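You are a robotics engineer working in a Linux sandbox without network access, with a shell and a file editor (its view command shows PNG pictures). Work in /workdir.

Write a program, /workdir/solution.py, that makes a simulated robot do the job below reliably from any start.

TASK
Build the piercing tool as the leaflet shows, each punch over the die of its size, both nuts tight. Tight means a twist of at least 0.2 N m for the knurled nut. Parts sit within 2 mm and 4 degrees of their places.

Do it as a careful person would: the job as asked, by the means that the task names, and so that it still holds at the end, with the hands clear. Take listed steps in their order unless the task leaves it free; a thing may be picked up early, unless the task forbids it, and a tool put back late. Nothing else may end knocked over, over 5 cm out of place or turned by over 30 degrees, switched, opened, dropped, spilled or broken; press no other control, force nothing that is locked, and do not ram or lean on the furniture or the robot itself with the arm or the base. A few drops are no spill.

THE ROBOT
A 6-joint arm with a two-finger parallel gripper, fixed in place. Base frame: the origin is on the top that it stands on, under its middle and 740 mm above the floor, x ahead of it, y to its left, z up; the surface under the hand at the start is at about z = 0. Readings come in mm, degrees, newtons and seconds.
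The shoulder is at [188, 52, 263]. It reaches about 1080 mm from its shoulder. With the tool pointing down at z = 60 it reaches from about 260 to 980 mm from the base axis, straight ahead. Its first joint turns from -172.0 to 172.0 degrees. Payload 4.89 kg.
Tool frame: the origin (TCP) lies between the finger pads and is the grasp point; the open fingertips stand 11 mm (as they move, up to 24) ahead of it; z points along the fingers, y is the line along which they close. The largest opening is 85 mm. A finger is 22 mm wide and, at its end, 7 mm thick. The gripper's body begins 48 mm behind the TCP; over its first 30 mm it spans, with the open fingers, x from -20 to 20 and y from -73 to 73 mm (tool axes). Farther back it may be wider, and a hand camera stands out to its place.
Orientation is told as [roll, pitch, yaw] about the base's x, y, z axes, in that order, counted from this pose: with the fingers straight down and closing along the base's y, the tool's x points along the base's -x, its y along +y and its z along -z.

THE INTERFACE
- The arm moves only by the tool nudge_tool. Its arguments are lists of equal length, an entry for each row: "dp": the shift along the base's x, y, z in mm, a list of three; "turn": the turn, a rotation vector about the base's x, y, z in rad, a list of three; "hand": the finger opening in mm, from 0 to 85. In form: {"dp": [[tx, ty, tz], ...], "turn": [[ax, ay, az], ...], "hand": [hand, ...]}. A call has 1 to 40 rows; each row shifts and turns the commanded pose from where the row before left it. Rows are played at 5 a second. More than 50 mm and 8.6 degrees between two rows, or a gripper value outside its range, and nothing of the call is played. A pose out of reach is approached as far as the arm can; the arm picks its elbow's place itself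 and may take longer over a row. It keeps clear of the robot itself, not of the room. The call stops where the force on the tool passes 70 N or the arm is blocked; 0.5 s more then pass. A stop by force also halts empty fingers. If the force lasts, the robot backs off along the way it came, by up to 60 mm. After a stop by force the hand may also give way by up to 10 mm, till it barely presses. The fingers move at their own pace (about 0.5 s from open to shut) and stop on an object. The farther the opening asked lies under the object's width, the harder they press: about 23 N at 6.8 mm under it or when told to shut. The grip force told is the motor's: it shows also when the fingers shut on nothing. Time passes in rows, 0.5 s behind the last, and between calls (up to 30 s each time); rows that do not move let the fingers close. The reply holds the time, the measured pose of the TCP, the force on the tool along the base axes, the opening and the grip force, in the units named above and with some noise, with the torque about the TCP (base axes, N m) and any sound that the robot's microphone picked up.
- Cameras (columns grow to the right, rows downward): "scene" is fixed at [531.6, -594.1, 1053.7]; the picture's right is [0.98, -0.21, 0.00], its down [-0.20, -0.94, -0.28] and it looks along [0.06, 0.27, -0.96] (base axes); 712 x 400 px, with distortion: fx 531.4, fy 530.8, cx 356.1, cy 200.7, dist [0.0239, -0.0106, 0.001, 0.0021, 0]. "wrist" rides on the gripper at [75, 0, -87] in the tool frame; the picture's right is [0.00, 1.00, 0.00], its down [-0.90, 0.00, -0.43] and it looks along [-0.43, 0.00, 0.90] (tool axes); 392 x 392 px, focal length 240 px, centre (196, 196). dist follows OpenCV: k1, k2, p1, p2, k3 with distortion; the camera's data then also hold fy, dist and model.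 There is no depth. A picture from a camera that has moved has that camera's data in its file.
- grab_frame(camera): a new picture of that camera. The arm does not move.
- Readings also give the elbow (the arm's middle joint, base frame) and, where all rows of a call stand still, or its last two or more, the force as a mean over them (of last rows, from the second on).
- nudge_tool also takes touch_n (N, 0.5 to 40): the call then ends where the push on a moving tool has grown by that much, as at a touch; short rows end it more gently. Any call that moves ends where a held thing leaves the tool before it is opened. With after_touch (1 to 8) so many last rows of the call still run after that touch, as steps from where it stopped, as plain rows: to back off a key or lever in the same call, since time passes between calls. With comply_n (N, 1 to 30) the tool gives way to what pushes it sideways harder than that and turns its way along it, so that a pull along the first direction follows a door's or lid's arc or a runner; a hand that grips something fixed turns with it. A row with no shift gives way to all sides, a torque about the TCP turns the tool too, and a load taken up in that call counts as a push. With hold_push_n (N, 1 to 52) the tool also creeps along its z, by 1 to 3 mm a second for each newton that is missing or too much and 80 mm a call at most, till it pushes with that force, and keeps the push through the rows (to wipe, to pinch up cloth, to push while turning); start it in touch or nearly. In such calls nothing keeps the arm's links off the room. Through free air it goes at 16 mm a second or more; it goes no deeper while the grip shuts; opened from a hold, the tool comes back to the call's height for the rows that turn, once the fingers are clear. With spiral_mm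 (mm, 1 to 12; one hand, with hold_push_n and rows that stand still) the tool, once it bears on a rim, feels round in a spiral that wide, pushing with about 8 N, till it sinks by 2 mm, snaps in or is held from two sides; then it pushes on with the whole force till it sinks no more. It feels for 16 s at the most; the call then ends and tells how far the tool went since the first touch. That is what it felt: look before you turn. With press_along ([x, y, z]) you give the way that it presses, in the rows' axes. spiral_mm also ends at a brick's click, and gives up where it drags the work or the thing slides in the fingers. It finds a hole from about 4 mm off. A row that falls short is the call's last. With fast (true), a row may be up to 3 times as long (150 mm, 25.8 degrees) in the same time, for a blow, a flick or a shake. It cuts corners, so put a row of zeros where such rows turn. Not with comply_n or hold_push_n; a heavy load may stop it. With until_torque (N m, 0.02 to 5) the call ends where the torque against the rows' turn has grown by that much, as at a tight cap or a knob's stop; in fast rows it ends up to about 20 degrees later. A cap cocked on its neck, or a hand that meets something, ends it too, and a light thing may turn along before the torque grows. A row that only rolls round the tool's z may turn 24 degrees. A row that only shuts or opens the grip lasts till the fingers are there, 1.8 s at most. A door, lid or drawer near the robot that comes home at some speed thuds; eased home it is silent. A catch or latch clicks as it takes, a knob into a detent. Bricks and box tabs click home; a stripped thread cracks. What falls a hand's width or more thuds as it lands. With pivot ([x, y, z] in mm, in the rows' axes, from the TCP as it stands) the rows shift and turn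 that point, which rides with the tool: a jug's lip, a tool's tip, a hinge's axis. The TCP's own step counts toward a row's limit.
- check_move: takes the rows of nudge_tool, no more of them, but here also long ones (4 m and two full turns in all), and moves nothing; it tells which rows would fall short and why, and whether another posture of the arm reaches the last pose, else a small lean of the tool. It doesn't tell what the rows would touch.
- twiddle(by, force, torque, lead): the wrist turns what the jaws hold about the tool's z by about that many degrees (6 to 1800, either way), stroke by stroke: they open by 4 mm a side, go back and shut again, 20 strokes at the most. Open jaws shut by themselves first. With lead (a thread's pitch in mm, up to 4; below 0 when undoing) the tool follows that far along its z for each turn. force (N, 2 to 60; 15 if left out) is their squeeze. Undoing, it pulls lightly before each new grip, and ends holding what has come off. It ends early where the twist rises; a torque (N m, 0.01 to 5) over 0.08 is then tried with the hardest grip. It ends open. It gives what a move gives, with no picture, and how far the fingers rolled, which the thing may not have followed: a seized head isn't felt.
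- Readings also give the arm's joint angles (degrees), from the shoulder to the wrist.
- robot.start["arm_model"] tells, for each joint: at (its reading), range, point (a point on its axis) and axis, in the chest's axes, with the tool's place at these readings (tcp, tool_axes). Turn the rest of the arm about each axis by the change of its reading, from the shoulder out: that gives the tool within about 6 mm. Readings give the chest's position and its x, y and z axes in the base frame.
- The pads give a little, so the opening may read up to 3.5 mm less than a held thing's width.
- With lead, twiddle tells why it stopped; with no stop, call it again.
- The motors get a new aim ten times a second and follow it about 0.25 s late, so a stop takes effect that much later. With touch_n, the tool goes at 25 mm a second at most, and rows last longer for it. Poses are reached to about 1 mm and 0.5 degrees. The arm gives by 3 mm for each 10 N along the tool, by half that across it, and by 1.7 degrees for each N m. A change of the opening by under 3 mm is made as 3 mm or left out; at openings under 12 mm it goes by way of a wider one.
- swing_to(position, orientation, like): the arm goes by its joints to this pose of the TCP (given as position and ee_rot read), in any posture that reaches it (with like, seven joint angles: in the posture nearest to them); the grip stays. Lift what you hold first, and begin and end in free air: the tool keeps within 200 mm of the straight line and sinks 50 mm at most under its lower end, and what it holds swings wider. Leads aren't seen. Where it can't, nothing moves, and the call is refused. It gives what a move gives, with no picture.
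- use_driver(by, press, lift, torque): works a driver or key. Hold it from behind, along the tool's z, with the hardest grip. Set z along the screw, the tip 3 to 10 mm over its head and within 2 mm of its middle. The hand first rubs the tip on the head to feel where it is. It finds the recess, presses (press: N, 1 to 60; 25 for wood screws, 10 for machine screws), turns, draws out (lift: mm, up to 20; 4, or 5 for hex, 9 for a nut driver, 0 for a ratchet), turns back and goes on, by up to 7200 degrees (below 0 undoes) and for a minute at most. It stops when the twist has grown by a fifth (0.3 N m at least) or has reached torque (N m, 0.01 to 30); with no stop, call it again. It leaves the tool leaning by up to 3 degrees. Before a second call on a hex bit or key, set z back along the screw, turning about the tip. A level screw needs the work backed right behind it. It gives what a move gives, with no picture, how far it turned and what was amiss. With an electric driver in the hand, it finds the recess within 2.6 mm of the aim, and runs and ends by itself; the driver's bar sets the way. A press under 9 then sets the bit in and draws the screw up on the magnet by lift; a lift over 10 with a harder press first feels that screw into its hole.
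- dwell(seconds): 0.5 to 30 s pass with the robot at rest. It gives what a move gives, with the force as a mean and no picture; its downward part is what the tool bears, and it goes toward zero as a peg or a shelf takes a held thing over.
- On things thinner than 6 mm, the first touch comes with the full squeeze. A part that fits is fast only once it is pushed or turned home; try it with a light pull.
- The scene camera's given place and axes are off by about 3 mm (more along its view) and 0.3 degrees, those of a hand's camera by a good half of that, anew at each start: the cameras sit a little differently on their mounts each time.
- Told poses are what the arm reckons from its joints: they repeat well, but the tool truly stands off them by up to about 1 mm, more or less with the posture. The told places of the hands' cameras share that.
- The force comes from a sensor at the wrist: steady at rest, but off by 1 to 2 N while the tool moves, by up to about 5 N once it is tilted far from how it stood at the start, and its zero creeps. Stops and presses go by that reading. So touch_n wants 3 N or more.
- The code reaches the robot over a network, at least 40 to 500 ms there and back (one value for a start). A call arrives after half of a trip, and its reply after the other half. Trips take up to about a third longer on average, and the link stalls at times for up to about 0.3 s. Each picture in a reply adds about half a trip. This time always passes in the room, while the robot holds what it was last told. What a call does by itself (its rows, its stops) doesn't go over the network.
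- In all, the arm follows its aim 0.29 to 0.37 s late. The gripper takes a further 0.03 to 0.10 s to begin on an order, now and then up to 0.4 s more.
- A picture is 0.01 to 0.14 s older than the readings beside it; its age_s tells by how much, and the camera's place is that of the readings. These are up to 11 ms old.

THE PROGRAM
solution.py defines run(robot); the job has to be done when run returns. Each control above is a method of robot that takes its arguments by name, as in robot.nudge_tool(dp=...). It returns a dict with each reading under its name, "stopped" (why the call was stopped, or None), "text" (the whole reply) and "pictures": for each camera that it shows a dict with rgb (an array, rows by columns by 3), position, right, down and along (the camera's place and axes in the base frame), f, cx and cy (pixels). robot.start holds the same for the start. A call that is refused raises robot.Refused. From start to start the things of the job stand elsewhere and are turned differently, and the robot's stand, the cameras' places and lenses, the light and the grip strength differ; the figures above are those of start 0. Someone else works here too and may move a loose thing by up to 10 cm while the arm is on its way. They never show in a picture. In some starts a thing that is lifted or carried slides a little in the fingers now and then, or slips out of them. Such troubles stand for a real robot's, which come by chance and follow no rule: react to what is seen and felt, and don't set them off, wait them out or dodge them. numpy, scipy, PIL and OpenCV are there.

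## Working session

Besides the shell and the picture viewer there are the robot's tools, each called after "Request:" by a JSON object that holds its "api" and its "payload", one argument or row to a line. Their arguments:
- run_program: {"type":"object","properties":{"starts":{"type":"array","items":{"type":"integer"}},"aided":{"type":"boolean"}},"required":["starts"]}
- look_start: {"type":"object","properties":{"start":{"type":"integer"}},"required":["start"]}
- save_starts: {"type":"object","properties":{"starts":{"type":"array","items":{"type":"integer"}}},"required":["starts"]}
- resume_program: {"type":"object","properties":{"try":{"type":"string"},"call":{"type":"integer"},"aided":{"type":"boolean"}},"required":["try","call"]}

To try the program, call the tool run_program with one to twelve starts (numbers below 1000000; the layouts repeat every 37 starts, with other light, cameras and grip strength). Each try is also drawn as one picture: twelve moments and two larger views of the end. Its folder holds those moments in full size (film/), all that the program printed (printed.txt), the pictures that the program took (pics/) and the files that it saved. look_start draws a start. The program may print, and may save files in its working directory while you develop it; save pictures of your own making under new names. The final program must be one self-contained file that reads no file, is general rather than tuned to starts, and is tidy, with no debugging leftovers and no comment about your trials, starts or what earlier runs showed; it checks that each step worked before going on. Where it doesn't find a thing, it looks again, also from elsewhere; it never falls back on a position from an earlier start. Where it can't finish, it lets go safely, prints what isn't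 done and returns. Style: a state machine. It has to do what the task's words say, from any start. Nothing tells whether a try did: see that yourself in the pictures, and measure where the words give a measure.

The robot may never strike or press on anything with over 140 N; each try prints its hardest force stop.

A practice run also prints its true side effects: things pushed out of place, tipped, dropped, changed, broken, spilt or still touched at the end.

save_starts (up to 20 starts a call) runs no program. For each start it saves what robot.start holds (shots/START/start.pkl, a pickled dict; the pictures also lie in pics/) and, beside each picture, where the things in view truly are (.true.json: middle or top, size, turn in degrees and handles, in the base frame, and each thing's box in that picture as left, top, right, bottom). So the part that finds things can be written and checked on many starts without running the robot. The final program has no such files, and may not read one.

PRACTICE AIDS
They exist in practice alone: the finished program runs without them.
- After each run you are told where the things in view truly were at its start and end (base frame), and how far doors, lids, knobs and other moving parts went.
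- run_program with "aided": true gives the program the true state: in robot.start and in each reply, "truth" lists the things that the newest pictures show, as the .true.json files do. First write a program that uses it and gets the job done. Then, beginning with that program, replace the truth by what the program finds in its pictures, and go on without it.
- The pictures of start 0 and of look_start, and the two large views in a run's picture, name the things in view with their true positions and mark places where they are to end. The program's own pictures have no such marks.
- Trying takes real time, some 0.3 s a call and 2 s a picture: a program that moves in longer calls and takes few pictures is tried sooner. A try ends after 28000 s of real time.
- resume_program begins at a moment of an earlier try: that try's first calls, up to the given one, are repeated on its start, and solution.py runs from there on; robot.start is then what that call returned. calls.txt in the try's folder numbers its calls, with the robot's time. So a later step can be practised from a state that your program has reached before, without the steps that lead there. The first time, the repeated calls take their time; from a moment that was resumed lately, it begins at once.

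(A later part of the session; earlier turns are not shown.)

```bash
cd /workdir && cat src/f_job.py
```

```text
# ---------------------------------------------------------------- the job

SWEEP = [(x, y, 10) for k, x in enumerate((-300, -110, 80, 270, 450)) for y in (-150, 30, 190)[::1 if k % 2 else -1]]
AROUND = [(0, 0, 10), (80, 0, 10), (0, 80, 10), (-80, 0, 10), (0, -80, 10)]
PECKS = [[(0, 0), (1, 0), (-1, 0), (0, 1), (0, -1)],
         [(0, 0), (1, 1), (-1, -1), (-1, 1), (1, -1)],
         [(0, 0), (2, 0), (-2, 0), (0, 2), (0, -2)]]
HIGH = 290.0
AIM_GAP = 20.0
HOME = 3.2
TWISTS = (0.3, 0.26, 0.23)
NUT_HOME = 98.8
PATIENCE = 24


class Job:
    """The state machine: each state is a method that returns the next state."""

    def __init__(self, robot):
        self.arm, self.bench = Arm(robot), Bench()
        self.troubles = Setback, robot.Refused
        self.resume, self.setbacks = self.find_bolster, 0
        self.views = []                 # the pictures of the first look round
        self.part = self.grip = None    # the loose part that is being fetched, and how
        self.tried = []                 # the tool poses at which it was tried before
        self.last_seen = {}             # where to look first for a part of each shape
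        self.spots = []                 # what is left of the search that is going on
        self.held = None                # the part in the hand, in the tool's frame
        self.place = None               # the pose in which it is to be put down
        self.misses = 0                 # how often it failed to go there since it was picked
        self.slack_nuts = []            # the nuts that are still to be tightened, the next one last

    def run(self):
        state = self.find_bolster
        while state and self.setbacks < PATIENCE:
            try:
                state = state()
            except self.troubles as trouble:
                print(f"{state.__name__}: {trouble}")
                self.setbacks += 1
                state = self.recover
        if state:
            self.give_up()

    def begin(self, state):
        """Go on to a new step, to which later setbacks return."""
        self.resume, self.setbacks = state, 0
        return state

    # What the states share

    @property
    def bolster(self):
        return self.bench.built[0]

    @property
    def seat(self):
        return SEATS[len(self.bench.built) - 1]

    @property
    def host(self):
        return next(thing for thing in self.bench.built if thing.shape is self.seat.host)

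    @property
    def seat_pose(self):
        x, y, _ = apply(self.host.pose, (self.seat.x, 0, self.host.shape.height))
        return frame(self.host.pose[:3, :3], (x, y, self.bolster.pose[2, 3] + self.seat.z))

    @property
    def carried(self):
        """The held part in the base frame."""
        return Thing(self.held.shape, self.arm.pose @ self.held.pose)

    def over_seat(self):
        return np.linalg.norm((self.carried.middle - self.seat_pose[:3, 3])[:2]) < 25

    def gripping(self, shape):
        return self.arm.reading["grip_force"] > 5 and -4 < self.arm.opening - shape.width < 2.5

    def look_at(self, target, distance, floor=TRAVEL_GAP, roll=None):
        """A picture of the target, taken with the empty hand above the floor; None if out of reach."""
        arm, obstacles = self.arm, self.bench.solids()
        arm.hand = OPEN
        poses = vantages(np.array(target, float), distance, arm.roll if roll is None else roll)
        poses = [pose for pose in poses[room(poses, OPEN, obstacles) > 14] if underside(pose, OPEN) > floor]
        return None if arm.travel(poses[:8], obstacles) is None else arm.look()

    def refit_host(self, view, others=()):
        """Take the host's place from the view, which shares the arm's small errors of the moment."""
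        others = [*self.bench.solids(self.host), *others]
        seen = located(self.host, [view], SEATED, others)
        if agreement(seen.shape, seen.pose, view, others)[0] > FOUND:
            self.host.pose = seen.pose

    def hover_over(self, tools, height):
        """Take the empty hand over the first of the tool poses that can be reached; tell which."""
        arm, obstacles = self.arm, self.bench.solids()
        index = arm.travel([hover(tool, arm.hand, height, obstacles) for tool in tools], obstacles, (), tools)
        if index is None:
            raise Setback("there is no clear way for the hand")
        return index

    def lift(self, height):
        self.arm.go(straight(self.arm.pose, moved(self.arm.pose, height * UP), DRAW), rest=0)

    def withdraw(self, height):
        """Draw the hand up till it is clear of that height."""
        arm = self.arm
        arm.go(straight(arm.pose, hover(arm.pose, max(arm.hand, arm.opening), height, self.bench.solids())))

    def lift_free(self):
        """Lift the held part off what it rests on, or out of its seat."""
        self.lift(max((self.seat.mouth + AIM_GAP if self.over_seat() else DRAW) - self.carried.floor, 0))

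    def carry(self, places, offsets):
        """Take the held part to one of the offsets from the first place that can be reached."""
        options = [(place, offset) for place in places for offset in offsets]
        tools = [place @ inverse(self.held.pose) for place, _ in options]
        goals = [moved(tool, offset) for tool, (_, offset) in zip(tools, options)]
        index = self.arm.travel(goals, self.bench.solids(), load_of(self.held), tools)
        if index is None:
            raise Setback(f"there is no clear way with the {self.held.shape.name}")
        self.place = options[index][0]

    def descend(self, place, steps, **options):
        """Lower the held part by these steps, steering its foot toward the line over the place."""
        shifts = np.outer(steps, -UP)
        shifts[0, :2] = 0.6 * (place - self.carried.pose)[:2, 3]
        self.arm.play(shifts, **options)
        if not self.gripping(self.held.shape):
            raise Setback(f"the {self.held.shape.name} left the hand")

    def lower(self, place, push):
        """Lower the held part till it bears on something; tell how far above the place that is."""
        heights = [self.carried.pose[2, 3] - place[2, 3]]
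        while heights[-1] > -6:
            heights.append(heights[-1] - (1.2 if heights[-1] < 10 or len(heights) < 7 else 5))
        self.descend(place, -np.diff(heights), touch_n=push)
        return self.carried.pose[2, 3] - place[2, 3]

    def poise(self, place, height):
        """Bring the held part over the place, and from there down to that height."""
        arm = self.arm
        tool = place @ inverse(self.held.pose)
        over = moved(tool, max(arm.pose[2, 3] - tool[2, 3], height + 8) * UP)
        arm.go(straight(arm.pose, over) + straight(over, moved(tool, (height + 5) * UP)), rest=2)
        self.descend(place, [2.5, 2.5], rest=2)

    def let_go(self):
        """Open the hand and draw it up to where it can look at the part."""
        arm, part = self.arm, self.carried
        self.held, self.last_seen[part.shape] = None, part.middle
        arm.set_hand(max(arm.opening, part.shape.width + NARROW))
        self.lift(DRAW)
        arm.hand = part.shape.width + 24
        self.withdraw(part.ceiling + 15)

    # Getting to know the bench

    def find_bolster(self):
        arm = self.arm
        self.bench = Bench()
        arm.go(straight(arm.pose, raised(arm.pose, HIGH + 45, OPEN, ())))
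        scene = arm.look("scene")
        centre = scene.along_sight(scene.eye + scene.camera[:3, 2], 0)
        targets = [pose[:3, 3] for pose in find_flat(BOLSTER, Plan([scene], centre, 700, BOLSTER.height, 4.0))]
        targets += [apply(turn("z", bearing), (600, 0, 0)) for bearing in range(-120, 121, 30)]
        for target in targets:
            view = self.look_at(target, 430, HIGH)
            bolster = view and find_fixture(BOLSTER, [view], target, 250)
            if bolster and bolster.score > FOUND:
                self.bench.built, self.views = [bolster], [scene, view]
                return self.find_leaflet
        raise Setback("the bolster is not to be seen")

    def find_leaflet(self):
        behind = apply(self.bolster.pose, (0, 300, 0))
        for x in (0, -160, 160):
            self.views += filter(None, [self.look_at(apply(self.bolster.pose, (x, 230, 0)), 500, HIGH)])
            guesses = [find_fixture(LEAFLET, [view], behind, 400, self.bolster.solids) for view in self.views]
            leaflet = best(settle(LEAFLET, guess.pose, self.views[1:], (), LEVEL, 10) for guess in guesses if guess)
            if leaflet and leaflet.score > 0.55:
                break
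        if not leaflet:
            raise Setback("the leaflet is not to be seen")
        self.bench.fixtures = [leaflet]
        return self.calibrate

    def calibrate(self):
        rolls = np.linspace(140, -140, 5) * np.sign(self.arm.roll)
        views = [self.look_at(self.bolster.middle, distance, 100, roll)
                 for distance, roll in zip((230, 280, 230, 280, 230), rolls)]
        self.views = [view for view in views if view]
        if len(self.views) < 3:
            raise Setback("there are too few views of the bolster")
        guess = settle(BOLSTER, self.bolster.pose, self.views, (), LEVEL, 6)
        self.bolster.pose, self.arm.mount = calibrate(self.views, guess.pose)
        if judged(BOLSTER, self.bolster.pose, self.views, ()).score < 0.55:
            raise Setback("the views of the bolster do not agree")
        return self.begin(self.survey)

    def survey(self):
        bench, middle = self.bench, apply(self.bolster.pose, (70, 30, 0))
        self.views += filter(None, (self.look_at(apply(self.bolster.pose, spot), 290, 110) for spot in SWEEP))
        for shape in (HOLDER, RAILS):
            bench.fixtures += filter(None, [find_fixture(shape, self.views, middle, 560, bench.solids())])
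        bench.update(self.views, middle, 560)
        return self.next_part

    # Fetching a part

    def next_part(self):
        if len(self.bench.built) > len(SEATS):
            return self.begin(self.tighten)
        self.tried, self.bench.sought, self.bench.mistaken = [], self.seat.shape, []
        return self.begin(self.approach)

    def approach(self):
        """Choose the best grip on a part of the wanted kind, and take the hand over it."""
        def doubt(option):
            grip, part = option
            before = sum(apart(tool, grip.tool) < 15 and abs(tool[:3, 1] @ grip.tool[:3, 1]) > 0.9
                         for tool in self.tried)
            return grip.cost + 4 * before - 10 * min(part.score, 0.6)

        arm, bench = self.arm, self.bench
        parts = bench.candidates(self.seat.shape)
        if not parts:
            return self.search
        options = [(grip, part) for part in parts for grip in grips(part, self.seat_pose, bench.solids(part), arm.roll)]
        for grip, part in sorted(options, key=doubt)[:40]:
            arm.hand = grip.opening
            above = hover(grip.tool, grip.opening, part.ceiling, bench.solids())
            if arm.travel([above], bench.solids(), (), [grip.tool]) is not None:
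                self.part, self.grip = part, grip
                return self.sight
        bench.loose.remove(parts[0])
        self.doubt(parts[0])
        raise Setback(f"the {self.seat.shape.name} is out of reach")

    def doubt(self, part):
        """The part could not be had where it seemed to be."""
        self.bench.mistaken.append(part.middle)
        if not self.spots:
            self.last_seen[part.shape] = part.middle

    def sight(self):
        """Look at the part from over it, and set the grip by what is seen."""
        bench, grip, shape = self.bench, self.grip, self.part.shape
        bench.update([self.arm.look()], self.part.middle, 60)
        in_part = inverse(self.part.pose) @ grip.tool
        for part in bench.candidates(shape):
            for tool in (part.pose @ twin @ in_part for twin in shape.twins):
                near = apart(tool, grip.tool) < 10 and angle(tool[:3, 0], grip.tool[:3, 0]) < 7
                if near and np.isfinite(drawbacks(tool, grip.opening, bench.solids())[0]):
                    self.part, grip.tool = part, tool
                    return self.pick
        if not any(np.linalg.norm(part.middle - self.part.middle) < 12 for part in bench.candidates(shape)):
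            self.doubt(self.part)
        raise Setback(f"the {shape.name} is not as it was")

    def search(self):
        """Look for the part where it was last seen, round that spot and then all over the bench."""
        shape = self.seat.shape
        if not self.spots:
            centre = self.last_seen.get(shape, self.bolster.middle) * (1, 1, 0)
            self.spots = [*centre + AROUND, *sorted(apply(self.bolster.pose, SWEEP), key=lambda spot: np.linalg.norm(spot - centre))]
        spot = self.spots.pop(0)
        roll = (67 * self.setbacks + 40 * len(self.spots)) % 280 - 140 if self.setbacks > 3 else None
        view = self.look_at(spot, 270, 110, roll)
        if view:
            self.bench.update([view], spot, 140)
        if not self.spots and not self.bench.candidates(shape):
            self.bench.dropped.add(shape)
            self.setbacks += 4
            raise Setback(f"the {shape.name} is not to be seen")
        return self.approach

    def pick(self):
        arm, grip, shape = self.arm, self.grip, self.part.shape
        near = moved(grip.tool, DRAW * UP)
        self.tried.append(grip.tool)
        arm.go([*straight(arm.pose, near), *straight(near, grip.tool)], touch_n=6)
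        arm.set_hand(shape.width - 12, rest=4)
        if not self.gripping(shape):
            arm.set_hand(max(arm.opening + NARROW, grip.opening))
            self.doubt(self.part)
            raise Setback(f"the fingers missed the {shape.name}")
        off = apply(inverse(grip.tool), arm.pose[:3, 3]) * (1, 0, 1)
        self.held, self.misses, self.spots = Thing(shape, moved(grip.held, -off), self.part.score), 0, []
        self.bench.loose.remove(self.part)
        self.tried.pop()
        self.lift(DRAW)
        return self.aim if grip.direct else self.stage

    def stage(self):
        """Set the part down on a bare spot, where it can be taken with a better grip."""
        arm, obstacles, shape = self.arm, self.bench.solids(), self.held.shape
        spots = apply(self.bolster.pose, [(x, y, 0) for x in range(-200, 340, 20) for y in range(-150, 170, 20)])
        free = np.min([solid.distance(spots + 10 * UP) for solid in obstacles + STAND], 0)
        far = np.linalg.norm((spots - SHOULDER)[:, :2], axis=1)
        merit = (np.minimum(free, 70 + shape.width) - 0.3 * np.maximum(np.abs(far - 600) - 170, 0)
                 - 0.02 * np.linalg.norm(spots - arm.pose[:3, 3], axis=1))
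        ways = [[place for spot in spots[np.argsort(-merit)[:6]] for place, _ in placings(
            self.held, [way @ rest for way in spun(shift(*spot), ALL_ROUND)], obstacles, arm.roll, 0.8)[:2]]
            for rest in rests(self.held)]
        self.carry([place for places in ways for place in places], [TRAVEL_GAP * UP])
        self.held = in_hand(self.held, arm.pose, arm.look())
        if placings(self.held, [self.place], obstacles):
            self.poise(self.place, 35)
        if self.lower(self.place, 4) > 6 and self.held.score > SITS:
            self.bench.fixtures.append(Thing(UNKNOWN, shift(*self.carried.middle[:2])))
            raise Setback("the spot is not bare")
        self.bench.loose.append(Thing(shape, self.place, FOUND))
        self.bench.dropped.add(shape)
        self.let_go()
        self.setbacks += 1
        return self.approach

    # Seating it

    def aim(self):
        """Hold the part over its seat, or a plate beside it, and see how both of them lie."""
        arm, seat, before = self.arm, self.seat, self.held
        places = [place for place, _ in placings(before, self.seat_pose @ seat.shape.twins, self.bench.solids(), arm.roll)]
        if not places or self.misses >= len(PECKS):
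            return self.stage
        aside = (-60, 60, 0) if isinstance(seat.shape, Plate) else (0,)
        self.carry(places, [y * self.bolster.pose[:3, 1] + (seat.mouth + AIM_GAP - seat.z) * UP for y in aside])
        view, twin = arm.look(), inverse(self.seat_pose) @ self.place
        if not self.gripping(seat.shape):
            raise Setback(f"the {seat.shape.name} left the hand")
        self.held = in_hand(before, arm.pose, view)
        self.refit_host(view, self.carried.solids)
        self.place = self.seat_pose @ twin
        if self.held.score < LOST or angle(self.held.pose[:3, 2], before.pose[:3, 2]) > 6 or not placings(
                self.held, [self.place], self.bench.solids()):
            self.misses += 1
            return self.aim
        return self.insert

    def insert(self):
        """Lower the part into its seat; where it catches, try again a little to the side."""
        arm, seat = self.arm, self.seat
        across = unit(arm.pose[:3, 1] * (1, 1, 0))
        self.poise(self.place, seat.mouth + 3 - seat.z)
        for count, (x, y) in enumerate(PECKS[self.misses]):
            place = moved(self.place, x * np.cross(across, UP) + y * across)
            if count:
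                arm.play([4 * UP, (place - self.carried.pose)[:3, 3] * (1, 1, 0)], rest=2)
            if self.lower(place, 7 if count else 7 + 4 * self.misses) < min(HOME, (seat.mouth - seat.z) / 3):
                return self.release
        self.misses += 1
        raise Setback(f"the {seat.shape.name} does not go home")

    def release(self):
        self.resume = self.check
        self.let_go()
        return self.check

    def check(self):
        """See that the part sits in its seat; if it doesn't, it has to be found again."""
        bench, shape = self.bench, self.seat.shape
        for distance in (None, 240):
            view = self.look_at(self.place[:3, 3], distance) if distance else self.arm.look()
            seen = view and located(Thing(shape, self.place), [view], SEATED, bench.solids())
            if seen and seen.score > SITS and apart(seen.pose, self.place) < 2.5:
                self.refit_host(view, seen.solids)
                bench.built.append(Thing(shape, frame(self.seat_pose[:3, :3], seen.pose[:3, 3]), seen.score))
                return self.begin(self.run_down) if shape is NUT else self.next_part
        self.resume = self.approach
        bench.dropped.add(shape)
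        raise Setback(f"the {shape.name} is not in its seat")

    # The nuts

    def screw(self, nut, degrees, torque):
        """Turn a nut on its stud by up to so much; tell the twist that it came up against, if any."""
        arm, bench = self.arm, self.bench
        arm.hand = NUT.width + WIDE
        tools = nut.pose @ NUT.twins @ grip_frame(NUT, NUT.holds[0], 0)
        tools = tools[np.argsort(drawbacks(tools, arm.hand, bench.solids(), arm.roll))]
        index = self.hover_over(tools, nut.ceiling + 15)
        seen = located(nut, [arm.look()], ON_STUD, bench.solids(nut))
        if seen.score < SITS:
            raise Setback("the nut is not to be seen on its stud")
        arm.go(straight(arm.pose, moved(tools[index], seen.middle - nut.middle)), touch_n=6)
        turned, twist, play = 0.0, 0.0, max(seen.pose[2, 3] - self.bolster.pose[2, 3] - NUT_HOME, 0)
        while degrees - turned > 20 and not twist:
            rolled, twist = arm.twiddle(min(degrees - turned, 1800), THREAD_PITCH, torque)
            turned += max(rolled, 20)
            nut.pose = moved(seen.pose, -min(turned / 360 * THREAD_PITCH, play) * UP)
        self.lift(DRAW)
        return twist

    def run_down(self):
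        """Screw the nut nearly home; tightened alone, it would tip the backing plate."""
        nut = self.bench.built[-1]
        self.screw(nut, (nut.pose[2, 3] - self.bolster.pose[2, 3] - NUT_HOME - 0.7) / THREAD_PITCH * 360, TWISTS[0])
        self.slack_nuts = [thing for thing in self.bench.built if thing.shape is NUT] * 2
        return self.next_part

    def tighten(self):
        """Tighten the nuts by turns, twice each; where the fingers slip, ask for a twist that they can show."""
        nut = self.slack_nuts[-1]
        twist = self.screw(nut, 720, TWISTS[min(self.setbacks, len(TWISTS) - 1)])
        if twist < TWISTS[-1] or nut.pose[2, 3] - self.bolster.pose[2, 3] > NUT_HOME + 2:
            raise Setback("the nut is not tight yet")
        self.slack_nuts.pop()
        return self.begin(self.tighten if self.slack_nuts else self.square)

    def square(self):
        """Tightening twists the upper plates on the pillars; turn them back in line with the bolster."""
        arm, bench = self.arm, self.bench
        plate = next(thing for thing in bench.built if thing.shape is PUNCH_PLATE)
        view = self.look_at(plate.middle, 210)
        for thing in (self.bolster, plate) if view else ():
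            thing.pose = fit(thing.shape, thing.pose, [view], LEVEL, bench.solids(thing))
        true = self.bolster.pose @ shift(z=PLATE_Z)
        ends = [(x, 0, 0) for x in PILLAR_X]
        if np.abs(apply(plate.pose, ends) - apply(true, ends))[:, :2].max() < 0.9 or self.setbacks > 2:
            return self.finish
        grips = spun(np.eye(4), (0, 180)) @ grip_frame(PUNCH_PLATE, PUNCH_PLATE.holds[0], 0)
        arm.hand = PUNCH_PLATE.width + WIDE
        grip = grips[self.hover_over(plate.pose @ grips, bench.built[-1].ceiling)]
        arm.go(straight(arm.pose, plate.pose @ grip), touch_n=6)
        arm.set_hand(PUNCH_PLATE.width - 12, rest=4)
        for _ in range(2):
            arm.follow(straight(arm.pose, moved(true @ grip, (arm.pose - true @ grip)[2, 3] * UP)), rest=3)
        arm.set_hand(PUNCH_PLATE.width + WIDE)
        self.withdraw(bench.built[-1].ceiling)
        plate.pose = true
        self.setbacks += 1
        return self.square

    # Ending, well or not

    def recover(self):
        """Get the hand clear of the work, and take up the step again."""
        arm = self.arm
        arm.play([], rest=3)
        if not self.held:
            self.withdraw(max((thing.ceiling + 15 for thing in self.bench.loose + self.bench.built
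                               if np.linalg.norm((thing.middle - arm.pose[:3, 3])[:2]) < 60), default=0))
            return self.resume
        if self.gripping(self.held.shape):
            self.lift_free()
            return self.aim
        if self.over_seat():
            self.resume, self.place = self.check, self.seat_pose
        self.bench.dropped.add(self.held.shape)
        self.let_go()
        return self.check if self.resume == self.check else self.search

    def finish(self):
        self.withdraw(HIGH)
        print("The piercing tool is built and both nuts are tight.")

    def give_up(self):
        """Put down what is in the hand, get clear and say what is left to do."""
        left = [seat.shape.name for seat in SEATS[max(len(self.bench.built) - 1, 0):]]
        try:
            if self.held and self.gripping(self.held.shape):
                self.lift_free()
                self.stage()
            self.withdraw(HIGH)
        except self.troubles as trouble:
            print(f"give_up: {trouble}")
        print("Not done:", ", ".join(left + ["tightening the nuts"]))


def run(robot):
    Job(robot).run()
```

```bash
cd /workdir && cat src/d_arm.py
```

```text
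# ---------------------------------------------------------------- the robot's shape

SHOULDER = np.array([60.0, 0.0, 263.0])
UPPER_ARM, FOREARM, SIDE_STEP, WRIST, HAND = 425.0, 392.0, 134.0, 100.0, 242.0
JOINT_LOW = np.array([-165, -90, 12, -60, 25, -171])
JOINT_HIGH = np.array([165, 107, 161, 268, 155, 171])
TOOL_DOWN = frame(np.diag([-1.0, 1.0, -1.0]))
CAMERA = frame(np.array([(0, 1, 0), (-0.9032, 0, -0.4292), (-0.4292, 0, 0.9032)]).T, (75, 0, -87.5))
STAND = [Solid.box((-120, 160), (-210, 130), (68, 100)), Solid.rod(110, 0, 70),
         Solid.rod(78, 100, 335, x=SHOULDER[0]), Solid.rod(45, 100, 900, -85, -165)]
OPEN = 85.0
SQUEEZE = 28.0
FINGER_HALF = 11.0
TRAVEL_GAP = 66.0


def fingertip(opening):
    """How far the fingertips stand ahead of the TCP."""
    return float(np.sqrt(57.5 ** 2 - (opening / 2 - 5.7) ** 2) - 33.0)


def hand_solids(opening):
    """The fingers and the palm, in the tool frame."""
    tip, y = fingertip(opening), opening / 2
    solids = [Solid.box((-20, 20), (-26, 26), (-75, -48))]
    for side in (-1, 1):
        solids += [Solid.box((-11, 11), (side * y, side * (y + 7)), (tip - 38, tip)),
                   Solid.box((-8, 8), (side * (y + 6), side * (y + 13)), (tip - 38, tip - 5))]
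        for a, b, half in (((y + 9, tip - 42), (13, -77), 20), ((y + 9, tip - 42), (y + 26, tip - 49), 14),
                           ((y + 26, tip - 49), (62, -90), 14)):
            a, b = np.array([0, side * a[0], a[1]]), np.array([0, side * b[0], b[1]])
            solids.append(Solid(moved(swing(UP, b - a), (a + b) / 2), (half, 7, np.linalg.norm(b - a) / 2 + 6)))
    return solids


def hand_balls(opening):
    """Balls (x, y, z, radius) that fill out the hand, with room to spare behind the fingers."""
    tip, y = fingertip(opening), opening / 2
    balls = [(0, 0, z, 46) for z in range(-125, -280, -30)]
    balls += [(82, 0, -98, 26), (56, 0, -114, 14), (0, 0, -96, 44)]
    balls += [(-42, v, z, 20) for v in (-8, 8) for z in (-90, -108)]
    balls += [(x, v, -60, 14) for x in (-9, 9) for v in (-14, 0, 14)]
    for side in (-1, 1):
        balls += [(x, side * (y + out), tip - back, 0) for x in (-11, -5.5, 0, 5.5, 11)
                  for out, back in ((0, 0), (3.5, 0), (7.5, 0), (7.5, 8), (7.5, 16), (7.5, 26), (0, 12))]
        balls += [(x, side * (y + 7), tip - back, 6) for x in (-3, 3) for back in (13, 22, 31)]
        for t in np.linspace(0, 1, 4):
            for (v0, z0), (v1, z1), x in (((y + 9, tip - 42), (13, -77), 13), ((y + 26, tip - 49), (62, -90), 7)):
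                balls += [(s * x, side * (v0 + t * (v1 - v0)), z0 + t * (z1 - z0), 10) for s in (-1, 1)]
    return np.array(balls, float)


def posture(poses):
    """For tool poses: joint angles, the wrist's second axis and balls that fill out the arm."""
    poses = np.reshape(poses, (-1, 4, 4))
    x, z = poses[:, :3, 0], poses[:, :3, 2]
    centre = poses[:, :3, 3] - HAND * z - SHOULDER
    base = (np.arctan2(centre[:, 1], centre[:, 0])
            - np.arcsin(np.minimum(SIDE_STEP / np.hypot(centre[:, 0], centre[:, 1]), 1)))
    out = np.c_[np.cos(base), np.sin(base), np.zeros(len(base))]
    side = np.cross(UP, out)
    axis = unit(np.cross(z, side))
    wrist = centre - WRIST * axis
    far, high = (wrist * out).sum(1), wrist[:, 2]
    bend = np.arccos(np.clip((far ** 2 + high ** 2 - UPPER_ARM ** 2 - FOREARM ** 2)
                             / (2 * UPPER_ARM * FOREARM), -1, 1))
    lean = np.arctan2(far, high) - np.arctan2(FOREARM * np.sin(bend), UPPER_ARM + FOREARM * np.cos(bend))
    pitch = lean + bend + np.arctan2(axis[:, 2], (axis * out).sum(1))
    roll = np.arctan2((np.cross(x, axis) * z).sum(1), -(x * axis).sum(1))
    joints = np.degrees(np.c_[base, lean, bend, pitch, np.arccos((z * side).sum(1)), roll])
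    elbow = UPPER_ARM * (np.sin(lean)[:, None] * out + np.cos(lean)[:, None] * UP)
    end = wrist - SIDE_STEP * side
    links = [(wrist - 15 * axis, centre, 4, 45), (end - 13 * side, wrist, 5, 45),
             (elbow + 7 * side, end + 7 * side, 12, 44), (elbow + 27 * side, elbow + 147 * side, 4, 60),
             (138 * side, 138 * side + 0.15 * elbow, 3, 56), (138 * side + 0.85 * elbow, 138 * side + elbow, 3, 56),
             (138 * side + 0.2 * elbow, 138 * side + 0.8 * elbow, 15, 38)]
    balls = [np.c_[SHOULDER + a + t * (b - a), np.full(len(base), radius)]
             for a, b, count, radius in links for t in np.linspace(0, 1, count)]
    return joints, axis, np.stack(balls, 1)


def in_reach(poses):
    joints = posture(poses)[0]
    return ((joints > JOINT_LOW) & (joints < JOINT_HIGH)).all(1)


def gaps(poses, opening, obstacles, load=()):
    """For tool poses: the gaps from the arm, hand and load to the bench and to each obstacle."""
    poses = np.reshape(poses, (-1, 4, 4))
    solids = [*obstacles, *STAND]
    table = np.full((len(poses), len(solids) + 1), -np.inf)
    able = in_reach(poses)
    if not able.any():
        return table
    poses = poses[able]
    hand = np.vstack([hand_balls(opening), *load])
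    points = np.einsum("nij,kj->nki", poses[:, :3, :3], hand[:, :3]) + poses[:, None, :3, 3]
    arm = posture(poses)[2]
    least = np.full((len(poses), len(solids) + 1), 40.0)
    for where, radius, among in ((points, hand[:, 3], solids), (arm[..., :3], arm[0, :, 3], obstacles)):
        least[:, -1] = np.minimum(least[:, -1], (where[..., 2] - radius).min(1))
        low, high = (where - radius[:, None]).min(1) - 40, (where + radius[:, None]).max(1) + 40
        for k, solid in enumerate(among):
            hull = solid.hull()
            near = ((hull.min(0) < high) & (hull.max(0) > low)).all(1)
            least[near, k] = np.minimum(least[near, k], (solid.distance(where[near]) - radius).min(1))
    table[able] = least
    return table


def room(poses, opening, obstacles, load=()):
    return gaps(poses, opening, obstacles, load).min(1)


def underside(pose, opening, load=()):
    """The height of the lowest point of the hand and its load."""
    balls = np.vstack([hand_balls(opening), *load])
    return float((apply(pose, balls[:, :3])[:, 2] - balls[:, 3]).min())


def straight(a, b, step=45.0):
    """Poses along a straight line from a to b, without a."""
    rotation = Rotation.from_matrix(b[:3, :3] @ a[:3, :3].T).as_rotvec()
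    count = int(np.ceil(max(apart(a, b) / step, np.degrees(np.linalg.norm(rotation)) / 8, 1e-6)))
    return [frame(cv2.Rodrigues(t * rotation)[0] @ a[:3, :3], (1 - t) * a[:3, 3] + t * b[:3, 3])
            for t in np.arange(1, count + 1) / count]


def around(a, b):
    """Poses from a to b, without a, that pass round the base and keep the wrist off its stops."""
    ends = []
    for pose in (a, b):
        x, y, z = pose[:3, 3] - SHOULDER
        bearing = np.degrees(np.arctan2(y, x))
        ends.append(np.r_[bearing, np.hypot(x, y), z, posture(pose)[0][0, 5],
                          turn("z", -bearing)[:3, :3] @ pose[:3, 2]])
    poses = []
    for t in np.linspace(0, 1, 61):
        bearing, far, z, roll, *way = (1 - t) * ends[0] + t * ends[1]
        pose = moved(turn("z", bearing) @ shift(far, 0, z) @ swing(-UP, way) @ TOOL_DOWN, SHOULDER)
        poses.append(pose @ turn("z", roll - posture(pose)[0][0, 5]))
    kept = [a]
    for pose, after in zip(poses[1:], poses[2:]):
        if len(straight(kept[-1], after)) > 1:
            kept += straight(kept[-1], pose)
    return kept[1:] + straight(kept[-1], b)


def raised(pose, height, opening, obstacles, load=()):
    """The pose lifted to that height, as straight up as the arm's reach and the obstacles allow."""
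    out = unit((pose[:3, 3] - SHOULDER) * (1, 1, 0))
    rise = max(height - pose[2, 3], 0)
    need = np.clip(room(pose, opening, obstacles, load)[0] - 1, -40, 8)
    options = [moved(pose, rise * (UP + lean * out)) for lean in (0, -0.3, 0.3, -0.6, 0.6, -1, 1, -1.5)]
    for option in options:
        if room(straight(pose, option, 25), opening, obstacles, load).min() >= need:
            return option
    return options[int(in_reach(options).argmax())]


def way_out(pose, opening, obstacles, load=()):
    """The poses that lead sideways from under whatever bars the way up; mostly there are none."""
    need = np.clip(room(pose, opening, obstacles, load)[0] - 1, -40, 8)
    for step in [np.zeros(3), *(apply(turn("z", way), (far, 0, 0)) for far in (25, 50, 80) for way in range(0, 360, 45))]:
        aside = moved(pose, step)
        top = raised(aside, pose[2, 3] + 100, opening, obstacles, load)
        if room(straight(pose, aside, 10) + straight(aside, top, 15), opening, obstacles, load).min() >= need:
            return straight(pose, aside, 15) if step.any() else []
    return []


def route(start, goal, opening, obstacles, load=()):
    """The poses of the lowest clear way up, across and down, else of the widest; None if there is none."""
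    def gap(leg):
        return room(leg, opening, obstacles, load).min()

    leave, arrive = np.minimum(room([start, goal], opening, obstacles, load) - 1, 8)
    low = max(pose[2, 3] + TRAVEL_GAP - underside(pose, opening, load) for pose in (start, goal))
    widest, way = 1.0, None
    for height in low + np.array([0, 25, 50, 80, 120, 170, 230, 300]):
        a, b = (raised(pose, height, opening, obstacles, load) for pose in (start, goal))
        up, across, down = straight(start, a, 30), around(a, b), straight(b, goal, 30)
        width = gap([a, *across])
        if width > widest + 1 and gap(up) >= leave and gap(down) >= max(arrive, 0):
            widest = width
            way = (up if apart(start, a) > 1 else []) + across + (down if apart(b, goal) > 1 else [])
        if widest > 16:
            break
    return way


def vantages(target, distance, roll):
    """Tool poses that show the target amid the hand camera's clear field, best first."""
    x, y, _ = target - SHOULDER
    towards = shift(*target) @ turn("z", np.degrees(np.arctan2(y, x)))
    behind = TOOL_DOWN @ shift(z=-distance) @ turn("x", -14) @ inverse(CAMERA)
    ways = [(lean, spin) for lean in (0, 12, -12, 24, -24, 36, -36, 48) for spin in ALL_ROUND]
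    poses = np.array([towards @ turn("y", -lean) @ turn("z", spin) @ behind for lean, spin in ways])
    cost = np.abs(np.array(ways)[:, 0]) / 12 + np.abs(posture(poses)[0][:, 5] - roll) / 40
    return poses[np.argsort(cost)]


# ---------------------------------------------------------------- moving

class Setback(Exception):
    """A step did not work out; the job decides what to try next."""


class Arm:
    """The robot's controls, in terms of poses."""

    def __init__(self, robot):
        self.robot, self.reading = robot, robot.start
        self.hand = OPEN
        self.mount = np.eye(4)

    @property
    def pose(self):
        axes = Rotation.from_euler("xyz", self.reading["ee_rot"], degrees=True).as_matrix()
        return frame(axes @ TOOL_DOWN[:3, :3], self.reading["position"])

    @property
    def opening(self):
        return self.reading["opening"]

    @property
    def roll(self):
        return self.reading["joint angles"][-1]

    def rows(self, poses):
        """The shifts and turns that lead from here through the poses."""
        steps = list(zip([self.pose, *poses], poses))
        return ([(b[:3, 3] - a[:3, 3]).tolist() for a, b in steps],
                [Rotation.from_matrix(b[:3, :3] @ a[:3, :3].T).as_rotvec().tolist() for a, b in steps])

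    def play(self, shifts, turns=None, rest=0, **options):
        """Play rows and then so many still ones; tell why the robot stopped, if it did."""
        still = [[0.0, 0.0, 0.0]]
        turns = still * len(shifts) if turns is None else turns
        shifts = [[float(v) for v in row] for row in shifts] + still * rest
        turns = [[float(v) for v in row] for row in turns] + still * rest
        for first in range(0, len(shifts), 40):
            some = slice(first, first + 40)
            self.reading = self.robot.nudge_tool(
                dp=shifts[some], turn=turns[some], hand=[float(self.hand)] * len(shifts[some]), **options)
            if self.reading["stopped"]:
                return self.reading["stopped"]
        return None

    def follow(self, poses, rest=1, **options):
        return self.play(*self.rows(poses), rest=rest, **options)

    def can_follow(self, poses):
        poses = poses[::-(len(poses) // 40 + 1)][::-1]
        shifts, turns = self.rows(poses)
        answer = self.robot.check_move(dp=shifts, turn=turns, hand=[float(self.hand)] * len(shifts))
        return "would fall short" not in answer["text"]

    def travel(self, goals, obstacles, load=(), beyond=None):
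        """Go to the first goal with a clear way to it and a pose in reach beyond; tell which, or None."""
        opening = max(self.hand, self.opening)
        out = way_out(self.pose, opening, obstacles, load)
        for index, goal in enumerate(goals):
            path = route([self.pose, *out][-1], goal, opening, obstacles, load)
            if path is not None and self.can_follow(out + path + ([] if beyond is None else [beyond[index]])):
                self.go(out + path)
                return index
        return None

    def go(self, path, **options):
        stopped = self.follow(path, **options)
        if not stopped and 1.5 < apart(self.pose, path[-1]) < 15:
            stopped = self.follow(straight(self.pose, path[-1]), **options)
        if stopped or apart(self.pose, path[-1]) > 4:
            raise Setback(stopped or "the arm fell short")

    def set_hand(self, opening, rest=3):
        self.hand = float(np.clip(opening, 0, OPEN))
        return self.play([], rest=rest)

    def twiddle(self, degrees, lead, torque):
        """Turn what is between the fingers; tell how far they rolled, and the twist that they came up against."""
        self.reading = self.robot.twiddle(by=float(degrees), force=SQUEEZE, lead=lead, torque=torque)
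        self.hand, stopped = self.opening, self.reading["stopped"] or ""
        short_of = re.search(r"at about ([\d.]+) N m", stopped)
        if stopped and not short_of and "torque" not in stopped:
            raise Setback(stopped)
        return self.reading["fingers rolled"], float(short_of[1]) if short_of else torque if stopped else 0.0

    def look(self, camera="wrist"):
        picture = self.robot.grab_frame(camera=camera)["pictures"][camera]
        hand = placed(hand_solids(self.opening), self.pose)
        if camera == "wrist":
            return View({**picture, "position": (self.pose @ CAMERA)[:3, 3]}, hand, self.mount)
        balls = np.vstack([posture(self.pose)[2][0], *(
            np.r_[apply(self.pose, ball[:3]), ball[3]] for ball in hand_balls(self.opening) if ball[3] > 15)])
        return View(picture, hand + STAND + [Solid.rod(r, z - r, z + r, x, y) for x, y, z, r in balls])
```

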